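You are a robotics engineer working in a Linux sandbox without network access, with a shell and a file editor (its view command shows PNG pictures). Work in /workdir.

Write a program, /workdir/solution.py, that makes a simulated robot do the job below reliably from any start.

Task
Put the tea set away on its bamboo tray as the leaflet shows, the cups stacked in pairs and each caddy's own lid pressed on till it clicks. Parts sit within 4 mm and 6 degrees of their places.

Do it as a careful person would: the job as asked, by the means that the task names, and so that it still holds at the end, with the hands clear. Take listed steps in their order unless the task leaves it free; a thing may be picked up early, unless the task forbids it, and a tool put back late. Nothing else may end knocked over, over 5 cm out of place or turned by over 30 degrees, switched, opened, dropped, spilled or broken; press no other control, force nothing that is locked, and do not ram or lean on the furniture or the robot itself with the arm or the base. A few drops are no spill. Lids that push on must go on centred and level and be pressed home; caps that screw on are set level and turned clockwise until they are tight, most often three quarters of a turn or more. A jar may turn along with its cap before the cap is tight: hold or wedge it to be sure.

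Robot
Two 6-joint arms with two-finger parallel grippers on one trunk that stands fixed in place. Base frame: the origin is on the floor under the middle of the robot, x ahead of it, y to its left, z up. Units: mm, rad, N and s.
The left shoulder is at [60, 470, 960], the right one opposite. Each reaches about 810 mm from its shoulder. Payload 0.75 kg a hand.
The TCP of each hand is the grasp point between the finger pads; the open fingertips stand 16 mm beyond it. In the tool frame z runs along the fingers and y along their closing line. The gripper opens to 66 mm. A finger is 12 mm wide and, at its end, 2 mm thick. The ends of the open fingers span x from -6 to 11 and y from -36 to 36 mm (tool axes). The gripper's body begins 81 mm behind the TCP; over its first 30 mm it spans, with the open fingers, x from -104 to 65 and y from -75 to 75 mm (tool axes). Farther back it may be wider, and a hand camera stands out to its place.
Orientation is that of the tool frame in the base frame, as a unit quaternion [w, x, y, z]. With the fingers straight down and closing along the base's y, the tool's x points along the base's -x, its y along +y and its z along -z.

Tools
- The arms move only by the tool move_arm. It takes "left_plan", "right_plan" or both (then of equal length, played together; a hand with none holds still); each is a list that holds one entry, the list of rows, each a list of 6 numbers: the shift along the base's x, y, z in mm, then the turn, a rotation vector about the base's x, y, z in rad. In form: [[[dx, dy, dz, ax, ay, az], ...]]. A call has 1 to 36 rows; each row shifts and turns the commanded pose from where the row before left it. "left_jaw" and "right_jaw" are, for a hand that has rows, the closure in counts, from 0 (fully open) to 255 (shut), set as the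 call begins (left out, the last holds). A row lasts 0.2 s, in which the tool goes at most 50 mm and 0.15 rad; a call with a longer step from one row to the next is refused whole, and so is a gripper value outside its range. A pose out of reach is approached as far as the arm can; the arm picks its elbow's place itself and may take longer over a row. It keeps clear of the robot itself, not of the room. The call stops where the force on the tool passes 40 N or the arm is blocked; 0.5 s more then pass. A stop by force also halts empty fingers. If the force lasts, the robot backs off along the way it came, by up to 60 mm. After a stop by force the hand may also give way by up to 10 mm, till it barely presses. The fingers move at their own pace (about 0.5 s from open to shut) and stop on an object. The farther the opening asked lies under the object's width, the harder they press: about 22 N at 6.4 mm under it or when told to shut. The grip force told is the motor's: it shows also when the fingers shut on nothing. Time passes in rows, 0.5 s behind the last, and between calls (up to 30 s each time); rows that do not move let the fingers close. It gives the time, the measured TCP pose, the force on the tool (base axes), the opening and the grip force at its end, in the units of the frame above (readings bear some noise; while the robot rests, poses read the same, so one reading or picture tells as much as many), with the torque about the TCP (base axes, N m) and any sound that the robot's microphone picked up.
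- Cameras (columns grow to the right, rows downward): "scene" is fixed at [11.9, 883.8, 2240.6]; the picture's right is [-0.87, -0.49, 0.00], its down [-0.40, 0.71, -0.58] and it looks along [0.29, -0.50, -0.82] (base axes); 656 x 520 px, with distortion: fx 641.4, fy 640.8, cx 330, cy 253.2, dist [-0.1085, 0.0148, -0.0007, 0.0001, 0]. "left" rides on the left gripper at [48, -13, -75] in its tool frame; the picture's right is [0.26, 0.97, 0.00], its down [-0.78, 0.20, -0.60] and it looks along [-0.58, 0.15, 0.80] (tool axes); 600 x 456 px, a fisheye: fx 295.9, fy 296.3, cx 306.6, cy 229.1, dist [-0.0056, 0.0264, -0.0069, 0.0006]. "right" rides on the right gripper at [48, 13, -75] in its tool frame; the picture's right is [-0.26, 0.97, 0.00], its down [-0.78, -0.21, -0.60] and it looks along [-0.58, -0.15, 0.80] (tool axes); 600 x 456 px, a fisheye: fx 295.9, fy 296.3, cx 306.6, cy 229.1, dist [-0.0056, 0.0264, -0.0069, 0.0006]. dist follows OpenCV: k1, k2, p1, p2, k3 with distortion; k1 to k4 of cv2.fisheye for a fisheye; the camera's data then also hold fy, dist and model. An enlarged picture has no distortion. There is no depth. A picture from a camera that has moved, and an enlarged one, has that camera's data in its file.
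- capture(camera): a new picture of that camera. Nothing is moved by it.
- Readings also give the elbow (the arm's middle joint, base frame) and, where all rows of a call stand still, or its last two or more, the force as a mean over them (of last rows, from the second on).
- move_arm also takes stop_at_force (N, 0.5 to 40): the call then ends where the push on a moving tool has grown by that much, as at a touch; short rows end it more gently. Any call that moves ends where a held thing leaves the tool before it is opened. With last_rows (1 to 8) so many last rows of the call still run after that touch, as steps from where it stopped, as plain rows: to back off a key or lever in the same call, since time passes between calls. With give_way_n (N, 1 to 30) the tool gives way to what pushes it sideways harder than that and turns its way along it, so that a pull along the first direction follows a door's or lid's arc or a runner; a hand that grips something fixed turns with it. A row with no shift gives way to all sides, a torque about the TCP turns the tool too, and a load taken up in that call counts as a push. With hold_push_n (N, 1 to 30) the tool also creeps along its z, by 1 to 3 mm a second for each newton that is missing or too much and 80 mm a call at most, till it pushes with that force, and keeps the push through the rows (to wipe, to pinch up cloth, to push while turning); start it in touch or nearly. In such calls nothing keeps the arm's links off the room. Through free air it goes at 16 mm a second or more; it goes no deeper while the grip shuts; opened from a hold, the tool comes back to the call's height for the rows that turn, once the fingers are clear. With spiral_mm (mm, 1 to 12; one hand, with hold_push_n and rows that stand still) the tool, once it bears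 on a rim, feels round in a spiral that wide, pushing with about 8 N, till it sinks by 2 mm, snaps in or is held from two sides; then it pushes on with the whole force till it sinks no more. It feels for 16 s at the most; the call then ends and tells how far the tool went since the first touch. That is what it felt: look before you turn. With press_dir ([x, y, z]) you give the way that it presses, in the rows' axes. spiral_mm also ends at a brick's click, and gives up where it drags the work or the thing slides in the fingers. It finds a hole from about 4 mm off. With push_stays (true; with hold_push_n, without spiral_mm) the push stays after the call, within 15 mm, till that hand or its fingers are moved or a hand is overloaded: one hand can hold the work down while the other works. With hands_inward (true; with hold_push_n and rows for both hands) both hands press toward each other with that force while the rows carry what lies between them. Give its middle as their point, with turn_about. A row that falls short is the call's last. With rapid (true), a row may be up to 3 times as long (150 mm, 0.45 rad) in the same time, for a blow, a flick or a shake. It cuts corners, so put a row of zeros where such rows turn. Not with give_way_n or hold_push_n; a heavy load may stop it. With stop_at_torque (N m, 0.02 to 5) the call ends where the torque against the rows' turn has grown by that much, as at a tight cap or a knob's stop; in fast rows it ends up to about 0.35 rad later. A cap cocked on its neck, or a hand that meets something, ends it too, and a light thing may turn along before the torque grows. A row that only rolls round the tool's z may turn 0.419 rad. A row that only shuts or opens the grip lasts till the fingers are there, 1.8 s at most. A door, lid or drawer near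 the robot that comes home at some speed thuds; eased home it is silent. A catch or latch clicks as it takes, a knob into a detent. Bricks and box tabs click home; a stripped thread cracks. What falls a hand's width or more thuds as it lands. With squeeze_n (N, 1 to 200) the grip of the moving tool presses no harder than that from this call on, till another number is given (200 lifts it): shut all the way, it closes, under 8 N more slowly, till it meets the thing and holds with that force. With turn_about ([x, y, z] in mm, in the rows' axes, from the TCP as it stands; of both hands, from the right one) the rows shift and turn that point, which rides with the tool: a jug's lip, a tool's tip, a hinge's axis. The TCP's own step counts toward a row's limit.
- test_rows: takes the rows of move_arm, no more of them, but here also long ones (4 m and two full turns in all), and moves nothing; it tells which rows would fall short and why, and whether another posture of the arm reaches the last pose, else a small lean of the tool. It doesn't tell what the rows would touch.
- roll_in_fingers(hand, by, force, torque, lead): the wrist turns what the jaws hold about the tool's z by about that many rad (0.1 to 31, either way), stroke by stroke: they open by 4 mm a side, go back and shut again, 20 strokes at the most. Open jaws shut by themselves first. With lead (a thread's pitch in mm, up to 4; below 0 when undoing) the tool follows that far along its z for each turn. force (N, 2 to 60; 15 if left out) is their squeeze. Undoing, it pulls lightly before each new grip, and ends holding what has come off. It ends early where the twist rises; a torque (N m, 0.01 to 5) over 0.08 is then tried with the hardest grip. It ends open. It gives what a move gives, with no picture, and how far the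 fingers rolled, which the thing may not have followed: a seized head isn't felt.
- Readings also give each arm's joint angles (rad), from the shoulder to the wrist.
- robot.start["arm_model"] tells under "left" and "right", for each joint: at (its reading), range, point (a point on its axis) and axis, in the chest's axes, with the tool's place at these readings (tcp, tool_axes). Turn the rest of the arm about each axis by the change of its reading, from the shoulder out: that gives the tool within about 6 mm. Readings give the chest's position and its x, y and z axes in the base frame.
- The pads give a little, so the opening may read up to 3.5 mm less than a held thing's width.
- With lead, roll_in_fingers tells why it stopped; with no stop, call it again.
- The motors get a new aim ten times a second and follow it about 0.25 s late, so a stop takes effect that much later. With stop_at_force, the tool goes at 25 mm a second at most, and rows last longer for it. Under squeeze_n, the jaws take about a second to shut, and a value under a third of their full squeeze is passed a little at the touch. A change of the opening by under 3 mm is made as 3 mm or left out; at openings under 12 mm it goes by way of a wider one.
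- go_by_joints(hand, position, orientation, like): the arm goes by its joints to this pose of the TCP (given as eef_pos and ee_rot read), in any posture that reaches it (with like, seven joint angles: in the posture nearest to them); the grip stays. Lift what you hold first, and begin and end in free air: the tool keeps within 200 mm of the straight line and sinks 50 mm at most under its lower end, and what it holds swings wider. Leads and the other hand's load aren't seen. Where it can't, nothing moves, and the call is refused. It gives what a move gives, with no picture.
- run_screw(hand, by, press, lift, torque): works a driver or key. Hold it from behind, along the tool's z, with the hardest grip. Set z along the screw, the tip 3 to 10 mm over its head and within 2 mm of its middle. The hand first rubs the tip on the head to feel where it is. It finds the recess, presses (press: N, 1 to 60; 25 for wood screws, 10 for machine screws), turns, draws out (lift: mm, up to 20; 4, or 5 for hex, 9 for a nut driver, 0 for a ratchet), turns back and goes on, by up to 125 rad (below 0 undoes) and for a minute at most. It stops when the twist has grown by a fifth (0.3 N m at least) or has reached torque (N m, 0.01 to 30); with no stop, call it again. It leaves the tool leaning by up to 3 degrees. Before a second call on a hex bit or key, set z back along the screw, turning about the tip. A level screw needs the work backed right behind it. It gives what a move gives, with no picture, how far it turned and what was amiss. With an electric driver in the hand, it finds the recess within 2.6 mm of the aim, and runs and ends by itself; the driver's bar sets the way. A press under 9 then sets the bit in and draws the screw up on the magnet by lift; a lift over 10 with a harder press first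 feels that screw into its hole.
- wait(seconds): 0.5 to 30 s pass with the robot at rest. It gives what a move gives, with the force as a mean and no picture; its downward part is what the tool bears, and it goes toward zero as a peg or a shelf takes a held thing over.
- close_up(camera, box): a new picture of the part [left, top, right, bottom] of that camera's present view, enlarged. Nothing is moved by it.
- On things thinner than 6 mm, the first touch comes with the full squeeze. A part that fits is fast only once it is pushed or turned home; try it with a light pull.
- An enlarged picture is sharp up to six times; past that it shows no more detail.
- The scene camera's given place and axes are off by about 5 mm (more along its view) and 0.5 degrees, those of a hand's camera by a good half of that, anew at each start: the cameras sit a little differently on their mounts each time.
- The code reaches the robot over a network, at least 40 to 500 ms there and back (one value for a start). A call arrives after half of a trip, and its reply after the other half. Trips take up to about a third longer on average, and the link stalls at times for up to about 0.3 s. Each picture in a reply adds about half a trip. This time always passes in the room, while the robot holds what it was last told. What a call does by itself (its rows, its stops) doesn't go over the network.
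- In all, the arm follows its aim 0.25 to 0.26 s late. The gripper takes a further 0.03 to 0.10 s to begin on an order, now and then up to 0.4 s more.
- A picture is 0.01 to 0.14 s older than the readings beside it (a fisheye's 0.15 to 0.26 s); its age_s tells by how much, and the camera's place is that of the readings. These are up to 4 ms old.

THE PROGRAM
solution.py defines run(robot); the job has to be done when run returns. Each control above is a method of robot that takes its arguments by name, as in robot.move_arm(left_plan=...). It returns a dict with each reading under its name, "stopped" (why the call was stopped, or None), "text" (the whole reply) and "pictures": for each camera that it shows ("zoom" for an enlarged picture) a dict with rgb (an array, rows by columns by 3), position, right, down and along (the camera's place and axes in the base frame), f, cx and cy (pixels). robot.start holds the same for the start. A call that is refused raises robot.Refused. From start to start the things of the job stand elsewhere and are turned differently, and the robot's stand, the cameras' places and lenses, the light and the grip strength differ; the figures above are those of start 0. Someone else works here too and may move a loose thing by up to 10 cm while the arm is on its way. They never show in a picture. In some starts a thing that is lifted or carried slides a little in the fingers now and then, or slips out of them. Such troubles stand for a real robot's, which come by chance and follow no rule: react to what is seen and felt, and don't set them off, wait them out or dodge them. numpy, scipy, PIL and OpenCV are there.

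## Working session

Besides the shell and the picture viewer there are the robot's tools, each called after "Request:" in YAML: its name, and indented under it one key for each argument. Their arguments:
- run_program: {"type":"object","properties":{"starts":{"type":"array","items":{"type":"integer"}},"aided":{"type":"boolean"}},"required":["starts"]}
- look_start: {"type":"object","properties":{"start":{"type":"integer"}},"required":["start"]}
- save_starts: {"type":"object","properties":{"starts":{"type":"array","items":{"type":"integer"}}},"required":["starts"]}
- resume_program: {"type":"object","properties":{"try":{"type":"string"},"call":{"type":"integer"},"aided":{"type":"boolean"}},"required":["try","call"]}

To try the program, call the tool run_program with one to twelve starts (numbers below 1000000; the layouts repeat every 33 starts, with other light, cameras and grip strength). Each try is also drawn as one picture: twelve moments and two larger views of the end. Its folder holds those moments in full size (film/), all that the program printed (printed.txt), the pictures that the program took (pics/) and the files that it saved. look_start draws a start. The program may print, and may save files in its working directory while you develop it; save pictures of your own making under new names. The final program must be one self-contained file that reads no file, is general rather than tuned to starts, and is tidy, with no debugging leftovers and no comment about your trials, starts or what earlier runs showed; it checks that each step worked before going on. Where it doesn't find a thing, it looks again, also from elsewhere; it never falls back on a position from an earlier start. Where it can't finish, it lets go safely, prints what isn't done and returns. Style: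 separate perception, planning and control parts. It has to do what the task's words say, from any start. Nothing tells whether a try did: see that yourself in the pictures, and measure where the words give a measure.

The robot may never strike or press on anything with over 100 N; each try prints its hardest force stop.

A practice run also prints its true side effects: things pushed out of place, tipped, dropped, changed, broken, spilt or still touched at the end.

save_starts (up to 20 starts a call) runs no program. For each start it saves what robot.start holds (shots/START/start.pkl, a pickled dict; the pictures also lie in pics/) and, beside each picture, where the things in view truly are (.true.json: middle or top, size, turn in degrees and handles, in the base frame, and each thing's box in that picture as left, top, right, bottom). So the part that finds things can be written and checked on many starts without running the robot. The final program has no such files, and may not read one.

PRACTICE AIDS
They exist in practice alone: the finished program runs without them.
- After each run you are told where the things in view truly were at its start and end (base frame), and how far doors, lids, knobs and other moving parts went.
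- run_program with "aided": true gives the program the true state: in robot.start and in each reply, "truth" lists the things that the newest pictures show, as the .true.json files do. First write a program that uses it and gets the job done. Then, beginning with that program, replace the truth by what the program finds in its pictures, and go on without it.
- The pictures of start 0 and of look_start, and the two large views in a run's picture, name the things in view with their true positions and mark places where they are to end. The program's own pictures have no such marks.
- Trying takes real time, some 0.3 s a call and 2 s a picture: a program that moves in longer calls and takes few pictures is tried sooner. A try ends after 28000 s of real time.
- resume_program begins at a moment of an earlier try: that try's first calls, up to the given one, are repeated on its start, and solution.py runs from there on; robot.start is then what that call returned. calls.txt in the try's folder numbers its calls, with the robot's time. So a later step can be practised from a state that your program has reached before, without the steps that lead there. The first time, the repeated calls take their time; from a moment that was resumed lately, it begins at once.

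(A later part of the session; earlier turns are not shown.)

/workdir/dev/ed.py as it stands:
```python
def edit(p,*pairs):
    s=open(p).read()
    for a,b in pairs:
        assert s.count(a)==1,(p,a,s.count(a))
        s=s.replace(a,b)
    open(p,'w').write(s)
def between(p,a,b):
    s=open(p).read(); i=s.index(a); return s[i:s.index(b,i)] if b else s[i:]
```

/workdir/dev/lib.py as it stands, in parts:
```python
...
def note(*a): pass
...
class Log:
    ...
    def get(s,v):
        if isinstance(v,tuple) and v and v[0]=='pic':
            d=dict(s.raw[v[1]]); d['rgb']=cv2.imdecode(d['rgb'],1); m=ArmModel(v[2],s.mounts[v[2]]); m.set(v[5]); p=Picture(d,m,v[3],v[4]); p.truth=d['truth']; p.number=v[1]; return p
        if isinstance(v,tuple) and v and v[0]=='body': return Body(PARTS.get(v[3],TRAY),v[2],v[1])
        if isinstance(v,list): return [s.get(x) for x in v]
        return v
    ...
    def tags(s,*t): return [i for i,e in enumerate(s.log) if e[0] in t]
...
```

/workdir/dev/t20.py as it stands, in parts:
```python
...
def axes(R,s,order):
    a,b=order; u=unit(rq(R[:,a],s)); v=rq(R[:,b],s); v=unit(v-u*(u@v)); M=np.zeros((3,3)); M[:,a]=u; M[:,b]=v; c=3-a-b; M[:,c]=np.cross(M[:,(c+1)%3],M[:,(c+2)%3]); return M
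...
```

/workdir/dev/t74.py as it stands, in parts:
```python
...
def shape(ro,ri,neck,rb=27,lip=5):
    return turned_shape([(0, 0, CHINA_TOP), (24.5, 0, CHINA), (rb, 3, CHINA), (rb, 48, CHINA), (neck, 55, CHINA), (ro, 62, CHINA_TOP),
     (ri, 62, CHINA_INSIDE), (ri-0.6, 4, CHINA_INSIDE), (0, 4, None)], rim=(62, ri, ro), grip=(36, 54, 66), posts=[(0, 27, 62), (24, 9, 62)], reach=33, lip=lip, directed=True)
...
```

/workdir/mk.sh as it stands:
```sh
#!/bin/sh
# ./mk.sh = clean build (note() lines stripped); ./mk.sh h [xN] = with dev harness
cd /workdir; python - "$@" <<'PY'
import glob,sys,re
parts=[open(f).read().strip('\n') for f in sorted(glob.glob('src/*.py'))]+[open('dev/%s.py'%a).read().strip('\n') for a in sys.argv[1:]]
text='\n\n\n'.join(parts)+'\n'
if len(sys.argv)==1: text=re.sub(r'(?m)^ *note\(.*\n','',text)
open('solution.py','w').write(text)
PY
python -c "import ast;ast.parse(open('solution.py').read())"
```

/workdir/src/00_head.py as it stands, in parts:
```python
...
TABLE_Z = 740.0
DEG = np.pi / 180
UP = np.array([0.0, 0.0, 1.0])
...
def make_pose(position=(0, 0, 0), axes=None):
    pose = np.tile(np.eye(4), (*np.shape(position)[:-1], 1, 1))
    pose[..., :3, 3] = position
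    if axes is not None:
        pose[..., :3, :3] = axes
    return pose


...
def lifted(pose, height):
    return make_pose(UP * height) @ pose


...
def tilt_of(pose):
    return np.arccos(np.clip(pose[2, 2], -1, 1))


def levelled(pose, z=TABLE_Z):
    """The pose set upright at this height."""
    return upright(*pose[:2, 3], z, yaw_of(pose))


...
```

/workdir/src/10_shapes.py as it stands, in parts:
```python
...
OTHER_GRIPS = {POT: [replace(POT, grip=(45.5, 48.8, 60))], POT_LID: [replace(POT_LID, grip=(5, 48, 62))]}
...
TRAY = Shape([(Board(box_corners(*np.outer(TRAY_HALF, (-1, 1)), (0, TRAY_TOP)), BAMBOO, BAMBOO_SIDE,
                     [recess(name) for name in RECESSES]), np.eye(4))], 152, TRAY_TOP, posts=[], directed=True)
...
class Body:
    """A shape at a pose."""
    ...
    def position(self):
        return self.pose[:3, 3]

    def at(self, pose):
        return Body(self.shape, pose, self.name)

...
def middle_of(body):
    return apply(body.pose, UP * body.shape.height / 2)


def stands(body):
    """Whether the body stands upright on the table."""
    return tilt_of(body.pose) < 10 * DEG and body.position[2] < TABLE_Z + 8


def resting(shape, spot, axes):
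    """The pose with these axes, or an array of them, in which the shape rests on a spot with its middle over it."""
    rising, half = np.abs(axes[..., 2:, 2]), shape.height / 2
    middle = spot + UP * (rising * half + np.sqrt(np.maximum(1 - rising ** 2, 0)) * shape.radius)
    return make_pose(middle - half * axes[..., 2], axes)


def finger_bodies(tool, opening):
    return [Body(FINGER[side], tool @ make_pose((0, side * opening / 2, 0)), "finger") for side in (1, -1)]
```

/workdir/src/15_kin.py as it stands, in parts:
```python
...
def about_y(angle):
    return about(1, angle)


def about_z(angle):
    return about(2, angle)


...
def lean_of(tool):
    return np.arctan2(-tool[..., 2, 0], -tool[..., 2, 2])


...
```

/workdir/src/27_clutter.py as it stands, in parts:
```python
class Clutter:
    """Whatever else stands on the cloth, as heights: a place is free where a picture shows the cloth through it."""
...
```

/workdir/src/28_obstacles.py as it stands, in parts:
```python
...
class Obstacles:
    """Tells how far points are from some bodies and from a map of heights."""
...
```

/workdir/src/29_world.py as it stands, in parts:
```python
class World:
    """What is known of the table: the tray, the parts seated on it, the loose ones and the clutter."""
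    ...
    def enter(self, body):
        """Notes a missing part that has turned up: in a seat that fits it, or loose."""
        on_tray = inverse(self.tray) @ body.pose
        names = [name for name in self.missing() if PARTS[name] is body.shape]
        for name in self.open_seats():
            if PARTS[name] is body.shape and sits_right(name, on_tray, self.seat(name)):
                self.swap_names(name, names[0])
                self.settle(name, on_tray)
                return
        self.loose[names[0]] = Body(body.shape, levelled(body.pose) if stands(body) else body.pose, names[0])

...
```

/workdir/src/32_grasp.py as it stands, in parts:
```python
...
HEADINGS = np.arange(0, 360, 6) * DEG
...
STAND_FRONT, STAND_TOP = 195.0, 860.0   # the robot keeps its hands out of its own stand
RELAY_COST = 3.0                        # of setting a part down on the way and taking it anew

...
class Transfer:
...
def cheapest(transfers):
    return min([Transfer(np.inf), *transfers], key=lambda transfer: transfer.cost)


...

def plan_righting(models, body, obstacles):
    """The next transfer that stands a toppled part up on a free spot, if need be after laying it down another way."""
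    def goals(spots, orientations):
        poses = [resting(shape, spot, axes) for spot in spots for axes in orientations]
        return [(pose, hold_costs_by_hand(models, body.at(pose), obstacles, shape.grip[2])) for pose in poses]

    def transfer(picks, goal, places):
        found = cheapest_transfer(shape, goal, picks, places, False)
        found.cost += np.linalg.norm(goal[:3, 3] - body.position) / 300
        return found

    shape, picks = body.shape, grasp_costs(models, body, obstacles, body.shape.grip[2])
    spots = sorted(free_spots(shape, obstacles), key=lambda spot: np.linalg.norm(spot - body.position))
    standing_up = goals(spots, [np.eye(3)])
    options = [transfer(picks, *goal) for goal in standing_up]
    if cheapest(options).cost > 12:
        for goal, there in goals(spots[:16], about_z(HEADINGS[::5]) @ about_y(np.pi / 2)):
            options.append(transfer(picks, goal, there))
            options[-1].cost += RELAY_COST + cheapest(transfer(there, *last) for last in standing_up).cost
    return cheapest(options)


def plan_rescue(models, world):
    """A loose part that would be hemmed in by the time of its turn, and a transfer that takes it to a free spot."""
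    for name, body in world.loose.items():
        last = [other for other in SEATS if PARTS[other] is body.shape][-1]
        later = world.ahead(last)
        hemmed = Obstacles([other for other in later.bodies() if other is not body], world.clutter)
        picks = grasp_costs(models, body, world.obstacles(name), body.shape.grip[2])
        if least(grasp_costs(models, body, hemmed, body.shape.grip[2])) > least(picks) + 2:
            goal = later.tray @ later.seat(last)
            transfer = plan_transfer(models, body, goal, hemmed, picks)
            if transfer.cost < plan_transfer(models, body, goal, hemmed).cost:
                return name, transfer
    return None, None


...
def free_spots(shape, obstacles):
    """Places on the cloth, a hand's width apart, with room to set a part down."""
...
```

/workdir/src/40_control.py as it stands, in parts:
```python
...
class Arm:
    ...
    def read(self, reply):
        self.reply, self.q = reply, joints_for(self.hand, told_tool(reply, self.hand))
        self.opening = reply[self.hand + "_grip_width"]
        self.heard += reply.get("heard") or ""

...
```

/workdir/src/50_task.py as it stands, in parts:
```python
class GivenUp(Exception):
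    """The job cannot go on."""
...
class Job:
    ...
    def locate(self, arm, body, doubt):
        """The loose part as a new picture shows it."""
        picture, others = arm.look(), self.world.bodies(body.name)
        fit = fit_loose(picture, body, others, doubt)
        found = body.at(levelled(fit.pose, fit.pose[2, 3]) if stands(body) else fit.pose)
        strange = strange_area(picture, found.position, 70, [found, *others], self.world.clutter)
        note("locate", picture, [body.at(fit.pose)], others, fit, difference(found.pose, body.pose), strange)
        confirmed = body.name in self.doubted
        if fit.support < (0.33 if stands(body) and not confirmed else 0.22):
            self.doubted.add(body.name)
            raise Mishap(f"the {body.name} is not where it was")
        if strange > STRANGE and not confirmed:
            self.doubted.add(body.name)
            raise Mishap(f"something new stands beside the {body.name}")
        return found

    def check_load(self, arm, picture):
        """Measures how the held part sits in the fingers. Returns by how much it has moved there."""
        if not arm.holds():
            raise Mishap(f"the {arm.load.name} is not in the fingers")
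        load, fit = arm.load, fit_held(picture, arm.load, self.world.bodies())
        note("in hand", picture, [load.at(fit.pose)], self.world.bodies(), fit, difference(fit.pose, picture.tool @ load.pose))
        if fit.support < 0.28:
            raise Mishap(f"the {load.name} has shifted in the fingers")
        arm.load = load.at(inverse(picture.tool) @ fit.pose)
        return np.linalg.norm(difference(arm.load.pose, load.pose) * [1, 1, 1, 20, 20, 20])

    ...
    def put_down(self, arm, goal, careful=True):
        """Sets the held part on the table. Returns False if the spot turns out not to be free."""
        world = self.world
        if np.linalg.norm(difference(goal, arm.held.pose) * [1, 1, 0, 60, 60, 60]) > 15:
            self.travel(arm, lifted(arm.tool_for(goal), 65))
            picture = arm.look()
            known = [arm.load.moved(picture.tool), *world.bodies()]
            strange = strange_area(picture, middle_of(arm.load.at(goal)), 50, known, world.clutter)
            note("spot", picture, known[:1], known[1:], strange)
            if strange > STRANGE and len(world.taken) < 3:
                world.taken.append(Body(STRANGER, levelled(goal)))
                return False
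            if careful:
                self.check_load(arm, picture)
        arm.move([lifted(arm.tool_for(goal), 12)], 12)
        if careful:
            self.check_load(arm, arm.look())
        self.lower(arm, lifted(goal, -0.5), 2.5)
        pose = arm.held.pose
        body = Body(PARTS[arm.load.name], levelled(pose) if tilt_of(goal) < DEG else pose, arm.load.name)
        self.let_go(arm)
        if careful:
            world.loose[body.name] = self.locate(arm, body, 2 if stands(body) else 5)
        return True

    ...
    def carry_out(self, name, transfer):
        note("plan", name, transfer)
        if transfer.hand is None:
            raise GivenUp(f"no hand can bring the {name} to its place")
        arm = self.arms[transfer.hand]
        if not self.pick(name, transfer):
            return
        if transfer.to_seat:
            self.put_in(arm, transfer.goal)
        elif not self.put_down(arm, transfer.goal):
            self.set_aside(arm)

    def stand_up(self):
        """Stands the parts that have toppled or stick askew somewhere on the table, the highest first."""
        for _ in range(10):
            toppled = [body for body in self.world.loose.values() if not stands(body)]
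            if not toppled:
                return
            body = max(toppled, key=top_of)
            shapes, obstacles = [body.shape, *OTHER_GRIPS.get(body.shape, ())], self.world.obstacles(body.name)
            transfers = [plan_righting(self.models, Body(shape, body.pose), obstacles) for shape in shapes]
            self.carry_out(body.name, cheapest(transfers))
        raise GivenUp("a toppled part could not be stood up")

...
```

```bash
cd /workdir; for s in 100 108 110 103; do echo == $s; grep -n "plan\|mishap\|stray\|topple" runs/029_start$s/notes.txt | cut -c1-150 | tail -8; done; grep -n "plan\|mishap\|stray\|topple\|locate\|in hand\|closed" runs/029_start101/notes.txt | cut -c1-150 | sed -n 22,70p
```

```text
== 100
7:6 #73 dev topple red lid [ 526. -342.  807.] 85.0
9:8 #119 stray [ 545. -396.  748.] [ 545. -396.  746.] [-0.03 -0.01 -1.  ] 273.6 0.8
11:10 #119 plan red lid None lean 0 cost inf goal None
12:11 #119 mishap no hand can bring the red lid to its place
== 108
9:8 #125 stray [390. 279. 778.] [390. 283. 767.] [ 0.99 -0.11  0.02] 292.7 0.8
11:10 #125 plan pitcher left lean 53 cost 5.8 goal [372. 292. 740.]
27:26 #164 dev topple pot lid [575. 310. 809.] 85.0
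29:28 #210 stray [585. 335. 753.] [585. 335. 752.] [ 0.01 -0.01  1.  ] 134.8 0.6
36:35 #228 dev topple green lid [ 429. -285.  807.] 85.0
38:37 #275 stray [ 410. -228.  748.] [ 412. -229.  746.] [-0.01 -0.01 -1.  ] 213.3 0.7
40:39 #275 plan green lid None lean 0 cost inf goal None
41:40 #275 mishap no hand can bring the green lid to its place
== 110
7:6 #75 dev topple outer cup [360. 134. 774.] 70.0
9:8 #127 stray [346. 109. 756.] [345. 109. 757.] [ 0.01 -0.    1.  ] 418.5 0.9
16:15 #143 dev topple green lid [ 531. -223.  807.] 85.0
18:17 #189 stray [ 551. -276.  748.] [ 552. -275.  746.] [-0.02  0.   -1.  ] 195.8 0.6
20:19 #189 plan green lid None lean 0 cost inf goal None
21:20 #189 mishap no hand can bring the green lid to its place
== 103
22:21 #143 plan red lid right lean 45 cost 5.4 goal [ 456. -260.  740.]
38:37 #182 dev topple pot lid [453. 293. 809.] 85.0
40:39 #228 stray [456. 316. 753.] [456. 316. 753.] [ 0.   -0.02  1.  ] 226.0 0.8
41:40 #241 stray [570. 101. 786.] [570. 101. 786.] [0. 0. 1.] 0 0
42:41 #254 stray [ 320. -108.  763.] [ 303. -113.  769.] [-0.   -0.01  1.  ] 369.6 0.7
49:48 #271 dev topple pitcher [337. 247. 778.] 70.0
51:50 #319 stray [402. 262. 777.] [398. 259. 767.] [0.99 0.17 0.02] 320.7 0.8
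53:52 #319 plan pitcher left lean 50 cost 6.1 goal [366. 250. 740.]
32:31 #226 plan pot lid left lean 113 cost 10.7 goal [384. 191. 764.]
33:32 #229 locate sup 0.49 n 177 [-0.6 -0.1 -0.1 | 0.9 0.1 -0.4] 0
34:33 #232 locate sup 0.50 n 220 [0.1 -0.4 0.6 | -0.0 0.5 -0.4] 0
36:35 #235 closed 46.5 33.0
37:36 #237 in hand sup 0.48 n 271 [0.7 -0.8 -0.3 | 0.4 0.0 -0.2]
39:38 #240 in hand sup 0.42 n 260 [-0.5 -0.8 -0.8 | 3.4 -1.9 -0.4]
40:39 #242 in hand sup 0.43 n 260 [-0.1 -0.1 0.1 | 0.1 -0.1 -0.1]
42:41 #247 locate sup 0.16 n 179 [4.5 16.4 1.5 | -1.5 0.9 -0.3] 0
43:42 #247 mishap the pot lid is not where it was
45:44 #297 stray [384. 211. 769.] [390. 218. 755.] [ 0.54  0.45 -0.71] 192.3 0.6
47:46 #297 plan pot lid left lean 113 cost 10.7 goal [384. 191. 764.]
48:47 #299 locate sup 0.51 n 181 [-0.1 0.4 0.3 | -0.2 1.1 0.6] 0
49:48 #302 locate sup 0.50 n 222 [-0.0 0.3 0.1 | -0.1 0.6 0.3] 0
51:50 #305 closed 45.9 32.8
52:51 #307 in hand sup 0.40 n 267 [-0.7 0.7 -0.0 | -0.5 0.2 -0.3]
54:53 #309 in hand sup 0.39 n 256 [-0.6 -1.0 -0.7 | 3.3 -1.8 -0.7]
55:54 #311 in hand sup 0.45 n 256 [-0.1 -0.1 0.1 | 0.2 -0.1 -0.2]
57:56 #316 locate sup 0.17 n 185 [14.6 10.2 1.2 | -2.0 1.2 1.7] 0
58:57 #316 mishap the pot lid is not where it was
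60:59 #368 stray [403. 199. 767.] [403. 207. 755.] [ 0.16  0.66 -0.74] 179.5 0.5
62:61 #368 plan pot lid left lean -105 cost 10.7 goal [438. 159. 764.]
63:62 #370 locate sup 0.36 n 176 [-0.0 0.0 -0.7 | 1.5 -0.4 0.0] 0
64:63 #373 locate sup 0.36 n 246 [0.2 1.5 0.0 | 1.1 -0.1 0.2] 0
66:65 #376 closed 46.3 33.4
67:66 #378 in hand sup 0.46 n 223 [0.2 -2.9 2.3 | 1.9 -0.1 0.3]
69:68 #380 in hand sup 0.43 n 224 [-0.0 -0.2 -0.1 | 0.2 -0.0 -0.3]
70:69 #382 in hand sup 0.31 n 224 [-0.0 -0.3 -0.0 | -0.5 0.0 -0.3]
72:71 #387 locate sup 0.19 n 162 [4.8 12.9 0.1 | 2.1 0.0 1.4] 0
73:72 #387 mishap the pot lid is not where it was
75:74 #439 stray [445. 178. 768.] [447. 185. 754.] [-0.08  0.66 -0.74] 190.6 0.6
77:76 #439 plan pot lid left lean -105 cost 10.7 goal [438. 159. 764.]
78:77 #441 locate sup 0.41 n 174 [-0.1 -0.3 0.0 | -0.3 0.4 0.4] 0
79:78 #444 locate sup 0.36 n 220 [0.7 -0.6 -0.5 | 0.8 0.7 0.6] 0
81:80 #447 closed 46.1 33.0
82:81 #449 in hand sup 0.33 n 224 [1.0 -0.5 2.2 | 4.3 0.8 0.2]
84:83 #451 in hand sup 0.40 n 227 [0.0 0.2 0.5 | -0.1 -0.0 0.0]
85:84 #453 in hand sup 0.25 n 229 [-0.1 -0.2 -0.2 | -0.2 0.0 -0.3]
86:85 #453 mishap the pot lid has shifted in the fingers
87:86 #455 locate sup 0.76 n 121 [-0.3 -0.8 0.9 | 0.0 0.0 0.6] 0
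88:87 #458 locate sup 0.78 n 149 [0.1 0.2 -0.1 | 0.0 0.0 0.4] 0
90:89 #461 closed 52.8 33.1
91:90 #463 in hand sup 0.63 n 192 [0.6 -0.9 1.0 | -0.1 0.1 0.4]
92:91 #467 dev topple pitcher [345. 304. 778.] 70.0
94:93 #514 stray [397. 299. 773.] [395. 301. 767.] [ 0.93 -0.38  0.03] 290.4 0.7
95:94 #527 stray [413. 219. 764.] [417. 216. 754.] [ 0.35 -0.58 -0.73] 185.5 0.5
97:96 #527 plan pitcher left lean 60 cost 9.3 goal [366. 358. 740.]
98:97 #530 locate sup 0.72 n 171 [-1.2 0.2 1.3 | 0.1 1.1 -0.0] 0
99:98 #533 locate sup 0.76 n 149 [0.3 0.3 -0.1 | -1.4 1.6 -0.3] 0
101:100 #536 closed 53.0 33.2
```

```bash
cd /workdir; python - <<'E'
exec(open('dev/ed.py').read())
p='src/10_shapes.py'
edit(p,(between(p,"def resting(","def finger_bodies"),'''def overhang(shape, axes):
    """How far a round part reaches below its origin when it has these axes, or each of an array of them."""
    rising, (radius, height) = axes[..., 2:, 2], shape.solids[0][0].profile.T
    return (np.sqrt(np.maximum(1 - rising ** 2, 0)) * radius - rising * height).max(-1, keepdims=True)


def resting(shape, spot, axes):
    """The pose with these axes, or an array of them, in which a part rests on a spot with its middle over it."""
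    return make_pose(spot + UP * overhang(shape, axes) - axes[..., 2] * [1, 1, 0] * shape.height / 2, axes)


def out_of_table(body):
    """The part raised by as much as it seems to be sunk in the table."""
    sunk = TABLE_Z + overhang(body.shape, body.pose[:3, :3])[0] - body.position[2]
    return body.at(lifted(body.pose, max(sunk, 0)))


'''))
edit('src/29_world.py',("        self.loose[names[0]] = Body(body.shape, levelled(body.pose) if stands(body) else body.pose, names[0])","""        pose = levelled(body.pose) if stands(body) else out_of_table(body).pose
        self.loose[names[0]] = Body(body.shape, pose, names[0])"""))
edit('src/32_grasp.py',("""    if cheapest(options).cost > 12:
        for goal, there in goals(spots[:16], about_z(HEADINGS[::5]) @ about_y(np.pi / 2)):
""","""    if cheapest(options).cost > 12 and shape.height < 1.2 * shape.radius:
        options += [transfer(picks, *goal) for goal in goals(spots[:16], about_z(HEADINGS[::5]) @ about_y(LID_TILT))]
    if cheapest(options).cost > 16:
        for goal, there in goals(spots[:16], about_z(HEADINGS[::5]) @ about_y(np.pi / 2)):
"""),("RELAY_COST = 3.0 ","LID_TILT = 45 * DEG                     # a lid that is let go at this tilt on its edge settles upright\nRELAY_COST = 3.0 "))
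edit('src/50_task.py',("found = body.at(levelled(fit.pose, fit.pose[2, 3]) if stands(body) else fit.pose)","found = body.at(levelled(fit.pose, fit.pose[2, 3])) if stands(body) else out_of_table(body.at(fit.pose))"),
("        if fit.support < 0.28:\n","        if fit.support < (0.28 if tilt_of(fit.pose) < 30 * DEG else 0.2):\n"),
("levelled(pose) if tilt_of(goal) < DEG else pose","levelled(pose) if tilt_of(goal) < LID_TILT + DEG else pose"),
("self.locate(arm, body, 2 if stands(body) else 5)","self.locate(arm, body, 2 if tilt_of(goal) < DEG else 5)"))
E
cat > dev/t83.py <<'E'
import sys
exec(open('/workdir/dev/lib.py').read())
for r in sys.argv[1:]:
    L=Log(r)
    for i in L.tags('stock')[1:]:
        v=L[i]; P=v[0]; B=[out_of_table(b) if b.shape is not TRAY else b for b in v[1]]
        lying=[b for b in B[1:] if not stands(b) and 'lid' in b.name]
        if not lying: continue
        M={p.model.hand:p.model for p in P}; C=Clutter(P,B); b=lying[0]; O=Obstacles([o for o in B if o is not b],C); t0=time.time()
        t=cheapest(plan_righting(M,Body(s,b.pose),O) for s in [b.shape,*OTHER_GRIPS.get(b.shape,())])
        print(r,i,b.name,middle_of(b).round(),round(tilt_of(b.pose)/DEG),'->',t.hand,round(t.cost,1),None if t.goal is None else (t.goal[:3,3].round(),round(tilt_of(t.goal)/DEG),'leans',round(lean_of(b.pose@t.grasp)/DEG),round(lean_of(t.goal@t.grasp)/DEG)),'%.0fs'%(time.time()-t0),flush=True)
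E
python dev/t83.py 029_start101 & python dev/t83.py 029_start100 029_start108 029_start110 029_start103 029_start107; wait
```

```text
029_start101 9 red lid [395. -81. 762.] 90 -> right 6.7 (array([492., -68., 740.]), 0, 'leans', -45, 45) 10s
029_start100 9 red lid [ 545. -396.  749.] 178 -> right 14.4 (array([ 470., -331.,  762.]), 90, 'leans', 51, -37) 33s
029_start108 38 green lid [ 412. -229.  748.] 179 -> right 13.9 (array([ 360., -276.,  762.]), 90, 'leans', 52, -37) 33s
029_start101 30 pot lid [384. 189. 755.] 137 -> left 6.2 (array([438., 181., 752.]), 45, 'leans', -39, 53) 68s
029_start110 18 green lid [ 552. -275.  748.] 179 -> right 14.6 (array([ 391., -288.,  762.]), 90, 'leans', 52, -38) 30s
029_start103 9 red lid [ 419. -290.  749.] 179 -> right 13.8 (array([ 460., -267.,  762.]), 90, 'leans', 52, -37) 35s
029_start101 45 pot lid [390. 218. 755.] 135 -> left 5.6 (array([399., 202., 752.]), 45, 'leans', 53, -38) 72s
029_start107 9 red lid [ 432. -204.  748.] 179 -> right 14.0 (array([ 448., -279.,  762.]), 90, 'leans', 52, -37) 39s
029_start101 60 pot lid [403. 207. 755.] 137 -> left 6.0 (array([399., 202., 752.]), 45, 'leans', 55, -38) 48s
029_start101 75 pot lid [447. 185. 754.] 138 -> left 6.1 (array([399., 202., 752.]), 45, 'leans', 56, -38) 39s
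029_start101 95 pot lid [417. 216. 754.] 137 -> left 8.1 (array([490., 203., 752.]), 45, 'leans', -32, 61) 34s
029_start101 123 pot lid [359. 198. 754.] 137 -> left 5.9 (array([341., 198., 752.]), 45, 'leans', -40, 53) 43s
029_start101 138 pot lid [334. 153. 754.] 137 -> None inf None 52s
```

```bash
cd /workdir; python - <<'E'
exec(open('dev/ed.py').read())
p='src/32_grasp.py'
edit(p,('''def plan_righting(models, body, obstacles):
    """The next transfer that stands a toppled part up on a free spot, if need be after laying it down another way."""
''','''def plan_standing(models, body, obstacles, spots):
    """The next transfer that stands a part on one of these spots, if need be after laying it down another way."""
'''),("spots = sorted(free_spots(shape, obstacles), key=","spots = sorted(spots, key="),
('''def plan_rescue(''','''def plan_righting(models, world, body):
    """The next transfer that stands a toppled part up."""
    obstacles, shapes = world.obstacles(body.name), [body.shape, *OTHER_GRIPS.get(body.shape, ())]
    spots = free_spots(body.shape, obstacles)
    return cheapest(plan_standing(models, Body(shape, body.pose), obstacles, spots) for shape in shapes)


def plan_clearing(models, world, body):
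    """The nearest part that may keep the hands from a body, and a transfer that takes it out of the way."""
    def distance(point):
        return np.hypot(*(point - middle_of(body))[:2])

    for other in sorted(world.loose.values(), key=lambda other: distance(other.position)):
        if other is not body and stands(other) and distance(other.position) < ELBOW_ROOM:
            obstacles = world.obstacles(other.name)
            spots = [spot for spot in free_spots(other.shape, obstacles) if distance(spot) > ELBOW_ROOM + 10]
            transfer = plan_standing(models, other, obstacles, spots)
            if transfer.hand and tilt_of(transfer.goal) < DEG:
                return other.name, transfer
    return None, None


def plan_rescue('''),("RELAY_COST = 3.0 ","ELBOW_ROOM = 140.0                      # within this distance one part may be in the way of grasping another\nRELAY_COST = 3.0 "))
p='src/50_task.py'
edit(p,(between(p,"            shapes, obstacles = [body.shape, *OTHER","        raise GivenUp(\"a toppled"),"            self.carry_out(body.name, plan_righting(self.models, self.world, body))\n"),
('''        note("plan", name, transfer)
        if transfer.hand is None:
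            raise GivenUp(f"no hand can bring the {name} to its place")
''','''        """Carries out a transfer; where none was found, clears a neighbour of the part away instead."""
        if transfer.hand is None:
            neighbour, transfer = plan_clearing(self.models, self.world, self.world.loose[name])
            if neighbour is None:
                raise GivenUp(f"no hand can bring the {name} to its place")
            name = neighbour
        note("plan", name, transfer)
'''))
E
python - <<'E'
exec(open('/workdir/dev/lib.py').read())
L=Log('029_start101'); v=L[138]; P=v[0]; B=v[1]; M={p.model.hand:p.model for p in P}
W=World(B[0].pose); W.loose={b.name:b for b in B[1:]}; W.clutter=Clutter(P,B); b=W.loose['pot lid']
n,t=plan_clearing(M,W,b); print(n,W.loose[n].position,t.hand,t.cost,t.goal[:3,3]); W.loose[n]=W.loose[n].at(t.goal)
t=plan_righting(M,W,b); print(t.hand,t.cost)
E
./mk.sh h x11
```

```text
outer cup [300.77 118.55 740.  ] left 0.9444766424498157 [306.  -2. 740.]
left 8.57263597186908
```

Request:
run_program:
  starts: [100,101,108,110]
  aided: true

```text
start 100: the program ran to its end; ended at 1057 s after 355 calls; force stops 0; side effects: tea caddy red lid on the floor; picture: runs/030_start100/film.png
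truly, at the start (base frame, mm): bamboo tea tray middle [493.0, -55.0, 753.0], turned -90.0 degrees; small clay pot middle [564.0, 199.0, 765.0], turned -28.0 degrees; steel infuser middle [433.0, 174.0, 759.0], turned -12.0 degrees; clay pot lid middle [546.0, 293.0, 753.0], turned 9.0 degrees; small pitcher middle [337.0, 130.0, 771.0], turned -76.0 degrees; tasting cup middle [329.0, 260.0, 756.0], turned 90.0 degrees; tasting cup middle [359.0, -152.0, 756.0], turned -11.0 degrees; tasting cup middle [621.0, -76.0, 756.0], turned 154.0 degrees; tasting cup middle [323.0, 46.0, 756.0], turned 115.0 degrees; green caddy middle [329.0, -284.0, 771.0], turned 147.0 degrees; red caddy middle [542.0, -297.0, 771.0], turned -26.0 degrees; green caddy lid middle [444.0, -253.0, 748.0], turned 77.0 degrees; red caddy lid middle [665.0, -369.0, 748.0], turned -12.0 degrees; battery candle middle [388.0, 365.0, 775.0], turned -90.0 degrees
truly, at the end (base frame, mm): bamboo tea tray middle [491.0, -55.0, 753.0], turned -91.0 degrees; small clay pot middle [564.0, 199.0, 765.0], turned -28.0 degrees; steel infuser middle [433.0, 174.0, 759.0], turned -12.0 degrees; clay pot lid middle [546.0, 293.0, 753.0], turned 9.0 degrees; small pitcher middle [337.0, 130.0, 771.0], turned -76.0 degrees; tasting cup middle [329.0, 260.0, 756.0], turned 90.0 degrees; tasting cup middle [300.0, -240.0, 756.0], turned 63.0 degrees; tasting cup middle [621.0, -76.0, 756.0], turned 154.0 degrees; tasting cup middle [323.0, 46.0, 756.0], turned 115.0 degrees; green caddy middle [329.0, -284.0, 771.0], turned 147.0 degrees; red caddy middle [542.0, -297.0, 771.0], turned -26.0 degrees; green caddy lid middle [434.0, -326.0, 748.0], turned 64.0 degrees; battery candle middle [388.0, 365.0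, 775.0], turned -90.0 degrees; candle cup middle [373.0, 435.0, 757.0], turned -90.0 degrees; drip pan middle [388.0, 520.0, 746.0], turned -90.0 degrees
red lid ['red lid at 1', 'the fingers did not close on the red lid', 'red lid at 4', 'GIVEN UP no hand can bring the red lid to its pla']
The tea set is put away.
calls 355 pics 153 cpu 243 MB 370

start 101: the program ran to its end; ended at 1334 s after 479 calls; force stops 0; side effects: none; picture: runs/030_start101/film.png
truly, at the start (base frame, mm): bamboo tea tray middle [500.0, 46.0, 753.0], turned 1.0 degrees; small clay pot middle [547.0, 292.0, 765.0], turned 130.0 degrees; steel infuser middle [440.0, 354.0, 759.0], turned -52.0 degrees; clay pot lid middle [401.0, 215.0, 753.0], turned 79.0 degrees; small pitcher middle [315.0, 258.0, 771.0], turned 68.0 degrees; tasting cup middle [303.0, 114.0, 756.0], turned 130.0 degrees; tasting cup middle [354.0, -145.0, 756.0], turned -79.0 degrees; tasting cup middle [492.0, -201.0, 756.0], turned 142.0 degrees; tasting cup middle [517.0, -278.0, 756.0], turned -74.0 degrees; green caddy middle [278.0, -191.0, 771.0], turned 94.0 degrees; red caddy middle [602.0, -267.0, 771.0], turned -3.0 degrees; green caddy lid middle [327.0, -278.0, 748.0], turned 107.0 degrees; red caddy lid middle [296.0, -12.0, 748.0], turned 164.0 degrees; battery candle middle [388.0, 415.0, 775.0], turned -90.0 degrees
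truly, at the end (base frame, mm): bamboo tea tray middle [500.0, 46.0, 753.0], turned 1.0 degrees; small clay pot middle [547.0, 292.0, 765.0], turned 130.0 degrees; steel infuser middle [412.0, 202.0, 759.0], turned -39.0 degrees; clay pot lid middle [337.0, 151.0, 753.0], turned 99.0 degrees; small pitcher middle [377.0, 296.0, 771.0], turned 116.0 degrees; tasting cup middle [303.0, 114.0, 756.0], turned 130.0 degrees; tasting cup middle [354.0, -145.0, 756.0], turned -79.0 degrees; tasting cup middle [492.0, -201.0, 756.0], turned 142.0 degrees; tasting cup middle [517.0, -278.0, 756.0], turned -74.0 degrees; green caddy middle [278.0, -191.0, 771.0], turned 94.0 degrees; red caddy middle [602.0, -267.0, 771.0], turned -3.0 degrees; green caddy lid middle [369.0, -277.0, 748.0], turned 150.0 degrees; red caddy lid middle [296.0, -12.0, 748.0], turned 164.0 degrees; battery candle middle [388.0, 415.0, 775.0], turned -90.0 degrees; gourd finial middle [308.0, 525.0, 759.0], turned -90.0 degrees; candle cup middle [373.0, 485.0, 757.0], turned -90.0 degrees
pitcher ['pitcher at 89']
pot lid ['infuser at 77']
green lid ['green lid at 179', 'the green lid is not where it was']
The tea set is put away.
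calls 479 pics 189 cpu 304 MB 376

start 108: the program ran to its end; ended at 768 s after 276 calls; force stops 0; side effects: none; picture: runs/030_start108/film.png
truly, at the start (base frame, mm): bamboo tea tray middle [543.0, -55.0, 753.0], turned -90.0 degrees; small clay pot middle [397.0, 37.0, 765.0], turned 95.0 degrees; steel infuser middle [547.0, 116.0, 759.0], turned -3.0 degrees; clay pot lid middle [492.0, 305.0, 753.0], turned 102.0 degrees; small pitcher middle [327.0, 259.0, 771.0], turned -79.0 degrees; tasting cup middle [356.0, 180.0, 756.0], turned -30.0 degrees; tasting cup middle [550.0, 217.0, 756.0], turned 4.0 degrees; tasting cup middle [413.0, -73.0, 756.0], turned 123.0 degrees; tasting cup middle [365.0, -206.0, 756.0], turned -18.0 degrees; green caddy middle [602.0, -266.0, 771.0], turned 90.0 degrees; red caddy middle [512.0, -287.0, 771.0], turned -88.0 degrees; green caddy lid middle [434.0, -310.0, 748.0], turned -77.0 degrees; red caddy lid middle [727.0, -334.0, 748.0], turned 108.0 degrees; battery candle middle [438.0, 365.0, 775.0], turned -90.0 degrees; candle cup middle [423.0, 435.0, 757.0], turned -90.0 degrees; gourd finial middle [358.0, 475.0, 759.0], turned -90.0 degrees
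truly, at the end (base frame, mm): bamboo tea tray middle [543.0, -55.0, 753.0], turned -90.0 degrees; small clay pot middle [397.0, 37.0, 765.0], turned 95.0 degrees; steel infuser middle [547.0, 116.0, 759.0], turned -3.0 degrees; clay pot lid middle [527.0, 343.0, 753.0], turned -47.0 degrees; small pitcher middle [497.0, 267.0, 771.0], turned 13.0 degrees; tasting cup middle [356.0, 180.0, 756.0], turned -30.0 degrees; tasting cup middle [550.0, 217.0, 756.0], turned 4.0 degrees; tasting cup middle [413.0, -73.0, 756.0], turned 123.0 degrees; tasting cup middle [365.0, -206.0, 756.0], turned -18.0 degrees; green caddy middle [614.0, -329.0, 771.0], turned 85.0 degrees; red caddy middle [512.0, -287.0, 771.0], turned -88.0 degrees; green caddy lid middle [434.0, -310.0, 748.0], turned -77.0 degrees; red caddy lid middle [587.0, -372.0, 748.0], turned -155.0 degrees; gourd finial middle [358.0, 475.0, 759.0], turned -90.0 degrees; battery candle middle [438.0, 365.0, 775.0], turned -90.0 degrees; candle cup middle [423.0, 435.0, 757.0], turned -90.0 degrees
red lid []
pot lid []
pitcher ['pitcher at 88']
The tea set is put away.
calls 276 pics 109 cpu 152 MB 335

start 110: the program ran to its end; ended at 972 s after 366 calls; force stops 0; side effects: none; picture: runs/030_start110/film.png
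truly, at the start (base frame, mm): bamboo tea tray middle [493.0, -3.0, 753.0], turned -80.0 degrees; small clay pot middle [315.0, 241.0, 765.0], turned 50.0 degrees; steel infuser middle [325.0, 374.0, 759.0], turned -4.0 degrees; clay pot lid middle [602.0, 228.0, 753.0], turned 101.0 degrees; small pitcher middle [560.0, 334.0, 771.0], turned 165.0 degrees; tasting cup middle [293.0, 142.0, 756.0], turned -94.0 degrees; tasting cup middle [305.0, 61.0, 756.0], turned 60.0 degrees; tasting cup middle [281.0, -121.0, 756.0], turned 91.0 degrees; tasting cup middle [439.0, -213.0, 756.0], turned -111.0 degrees; green caddy middle [612.0, -208.0, 771.0], turned -75.0 degrees; red caddy middle [588.0, -298.0, 771.0], turned -108.0 degrees; green caddy lid middle [539.0, -198.0, 748.0], turned -35.0 degrees; red caddy lid middle [339.0, -34.0, 748.0], turned -3.0 degrees; battery candle middle [388.0, 415.0, 775.0], turned -90.0 degrees
truly, at the end (base frame, mm): bamboo tea tray middle [493.0, -3.0, 753.0], turned -80.0 degrees; small clay pot middle [315.0, 241.0, 765.0], turned 50.0 degrees; steel infuser middle [325.0, 374.0, 759.0], turned -4.0 degrees; clay pot lid middle [616.0, 176.0, 753.0], turned 60.0 degrees; small pitcher middle [560.0, 334.0, 771.0], turned 165.0 degrees; tasting cup middle [293.0, 142.0, 756.0], turned -94.0 degrees; tasting cup middle [305.0, 61.0, 756.0], turned 60.0 degrees; tasting cup middle [395.0, -150.0, 756.0], turned 110.0 degrees; tasting cup middle [439.0, -213.0, 756.0], turned -111.0 degrees; green caddy middle [612.0, -208.0, 771.0], turned -75.0 degrees; red caddy middle [588.0, -298.0, 771.0], turned -108.0 degrees; green caddy lid middle [379.0, -289.0, 748.0], turned 24.0 degrees; red caddy lid middle [339.0, -34.0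, 748.0], turned -3.0 degrees; battery candle middle [388.0, 415.0, 775.0], turned -90.0 degrees; gourd finial middle [308.0, 525.0, 759.0], turned -90.0 degrees; candle cup middle [373.0, 485.0, 757.0], turned -90.0 degrees
outer cup []
green lid ['green lid at 179', 'the green lid is not where it was']
pot lid ['pot lid at 137']
The tea set is put away.
calls 366 pics 142 cpu 179 MB 337
```

```bash
cd /workdir; cut -c1-150 runs/030_start100/notes.txt | grep -v "^[0-9]* #[0-9]* align" | head -60; grep -B14 -A6 "mishap" runs/030_start101/notes.txt | cut -c1-130;  grep -B3 -A4 "mishap" runs/030_start110/notes.txt | cut -c1-130; grep -A4 "topple pot lid" runs/030_start101/notes.txt | cut -c1-130
```

```text
0 #58 stock 
1 #61 locate sup 0.66 n 155 [0.9 0.2 -0.7 | 0.0 0.0 0.0] 0
2 #64 locate sup 0.61 n 193 [-0.0 0.2 -0.0 | 0.0 0.0 -0.0] 0
3 #67 grasp [0.1 -0.3 -0.2 | 0.0 -0.4 -0.1]
4 #68 closed 43.7 32.7
5 #70 in hand sup 0.63 n 198 [-0.7 0.4 -0.1 | -0.3 0.6 0.0]
6 #73 reply {'heard': 'thud, thud'} 210.2
7 #74 dev topple red lid [ 525. -343.  807.] 85.0
9 #126 stray [ 450. -139.  790.] [ 455. -146.  778.] [-0.26  0.45  0.85] 8.1 0.3
10 #139 stray [449. -79. 780.] [449. -79. 780.] [0. 0. 1.] 0 0
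11 #139 stock ['red lid']
13 #189 stray [ 451. -141.  781.] [ 452. -148.  769.] [-0.01 -0.01  1.  ] 198.4 0.7
14 #189 stock 
15 #189 plan red lid right lean 27 cost 4.4 goal [ 498. -284.  740.]
16 #192 locate sup 0.70 n 130 [3.9 -2.2 -0.7 | -1.5 0.3 0.0] 0
17 #195 locate sup 0.62 n 146 [-0.6 -2.7 -4.1 | -0.4 -0.2 0.0] 0
18 #197 grasp [0.1 -0.4 -0.0 | -0.1 0.1 -0.2]
19 #198 closed 0.0 22.5
20 #198 mishap the fingers did not close on the red lid
22 #251 stray [ 446. -139.  784.] [ 447. -142.  769.] [ 0.01 -0.02  1.  ] 10.0 0.3
23 #264 stray [448. -85. 778.] [448. -85. 778.] [0. 0. 1.] 0 0
24 #264 stock ['red lid']
26 #314 stray [ 448. -143.  778.] [ 453. -149.  763.] [-0.07 -0.01  1.  ] 105.4 0.5
27 #314 stock 
28 #314 plan inner cup right lean 0 cost 0.8 goal [ 306. -242.  740.]
29 #317 locate sup 0.86 n 158 [0.0 0.4 0.2 | 0.0 0.0 -0.0] 0
30 #319 locate sup 0.82 n 193 [0.0 0.1 0.2 | 0.0 0.0 0.0] 0
31 #322 grasp [0.4 -0.7 -0.3 | 0.4 -0.3 0.1]
32 #323 closed 44.1 33.4
33 #325 in hand sup 0.81 n 219 [-0.5 0.3 -0.0 | -0.1 0.2 0.0]
34 #327 spot 0
35 #327 in hand sup 0.75 n 220 [0.1 0.0 0.1 | 0.1 -0.2 -0.0]
36 #329 in hand sup 0.77 n 220 [0.0 0.1 0.0 | 0.1 -0.0 -0.0]
37 #330 lowered [-1.2 -1.1 0.7 | -0.4 0.1 -0.0]
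38 #334 locate sup 0.77 n 175 [4.5 2.9 0.6 | 0.0 0.0 0.0] 0
39 #334 plan green lid right lean 0 cost 0.4 goal [ 444. -326.  740.]
40 #336 locate sup 0.57 n 150 [-0.1 0.1 0.8 | 0.0 0.0 -0.0] 0
41 #338 locate sup 0.62 n 192 [0.1 0.2 -0.3 | 0.0 0.0 0.0] 0
42 #340 grasp [0.2 -0.1 0.2 | 0.2 -0.1 -0.0]
43 #341 closed 43.3 33.5
44 #343 in hand sup 0.69 n 208 [0.1 0.6 -0.0 | -0.4 -0.1 -0.0]
45 #345 spot 0
46 #345 in hand sup 0.58 n 209 [-0.0 -0.0 0.1 | 0.0 -0.1 -0.0]
47 #347 in hand sup 0.51 n 208 [-0.1 -0.0 0.0 | -0.1 0.2 0.0]
48 #348 lowered [-1.4 -0.3 0.2 | -0.2 0.3 0.1]
49 #352 locate sup 0.64 n 169 [0.8 0.1 -0.0 | 0.0 0.0 -0.0] 0
50 #352 mishap no hand can bring the red lid to its place
65 #401 in hand sup 0.45 n 294 [0.0 -0.1 -0.0 | -0.0 0.0 0.1]
66 #402 lowered [-0.1 -0.6 0.9 | -0.2 -0.2 -0.0]
67 #407 locate sup 0.51 n 131 [-12.2 0.6 -0.5 | 0.1 0.0 -0.7] 0
68 #407 plan green lid right lean -35 cost 5.3 goal [ 372. -272.  740.]
69 #409 locate sup 0.54 n 133 [0.3 -0.3 0.1 | 0.4 -0.0 -0.2] 0
70 #415 locate sup 0.55 n 201 [0.0 -0.0 0.2 | -0.3 0.0 0.7] 0
71 #417 grasp [-0.3 -0.4 -0.2 | -0.1 0.1 -0.1]
72 #418 closed 43.8 33.0
73 #420 in hand sup 0.50 n 171 [-0.3 -0.3 0.2 | 0.1 -0.0 -0.1]
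74 #422 spot 0
75 #422 in hand sup 0.62 n 173 [0.0 0.1 0.8 | 0.1 -0.0 -0.0]
76 #424 in hand sup 0.57 n 173 [-0.1 0.0 0.1 | -0.4 0.3 0.0]
77 #425 lowered [-0.2 0.1 1.2 | -0.3 0.3 0.2]
78 #430 locate sup 0.25 n 150 [0.2 -0.2 0.2 | 0.0 0.0 0.0] 0
79 #430 mishap the green lid is not where it was
80 #469 align [(np.float64(0.93), 541), (np.float64(0.96), 446), (np.float64(0.93), 531), (np.float64(0.93), 534), (np.float64(0.8
81 #476 stray [ 372. -273.  748.] [ 372. -272.  749.] [0.01 0.04 1.  ] 163.7 0.6
82 #476 stock 
38 #226 in hand sup 0.59 n 178 [-0.3 -0.1 -0.1 | -0.6 1.5 0.0]
39 #227 lowered [0.6 0.8 0.8 | 0.1 0.1 0.3]
40 #232 locate sup 0.31 n 155 [-0.8 -0.4 0.8 | 0.0 0.0 0.0] 0
41 #232 mishap the green lid is not where it was
42 #271 align [(np.float64(0.83), 695), (np.float64(0.91), 526), (np.float64(0.88), 569), (np.float64(0.92), 564), (np.float64(0.9
43 #279 stray [ 384. -289.  748.] [ 385. -290.  748.] [ 0.01 -0.01  1.  ] 129.1 0.5
44 #279 stock 
45 #282 locate sup 0.59 n 125 [0.7 -0.3 -1.0 | 0.0 0.0 0.0] 0
26 #161 dev topple pot lid [344. 175. 808.] 85.0
27 #198 align [(np.float64(0.95), 605), (np.float64(0.93), 407), (np.float64(0.94), 500), (np.float64(0.92), 419), (np.float64(0.8
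28 #212 stray [335. 156. 753.] [335. 156. 752.] [0.01 0.01 1.  ] 171.1 0.7
29 #218 stray [443. 305. 770.] [441. 304. 765.] [ 0.96 -0.01  0.29] 21.4 0.3
30 #231 stray [575.  10. 786.] [575.  10. 786.] [0. 0. 1.] 0 0
```

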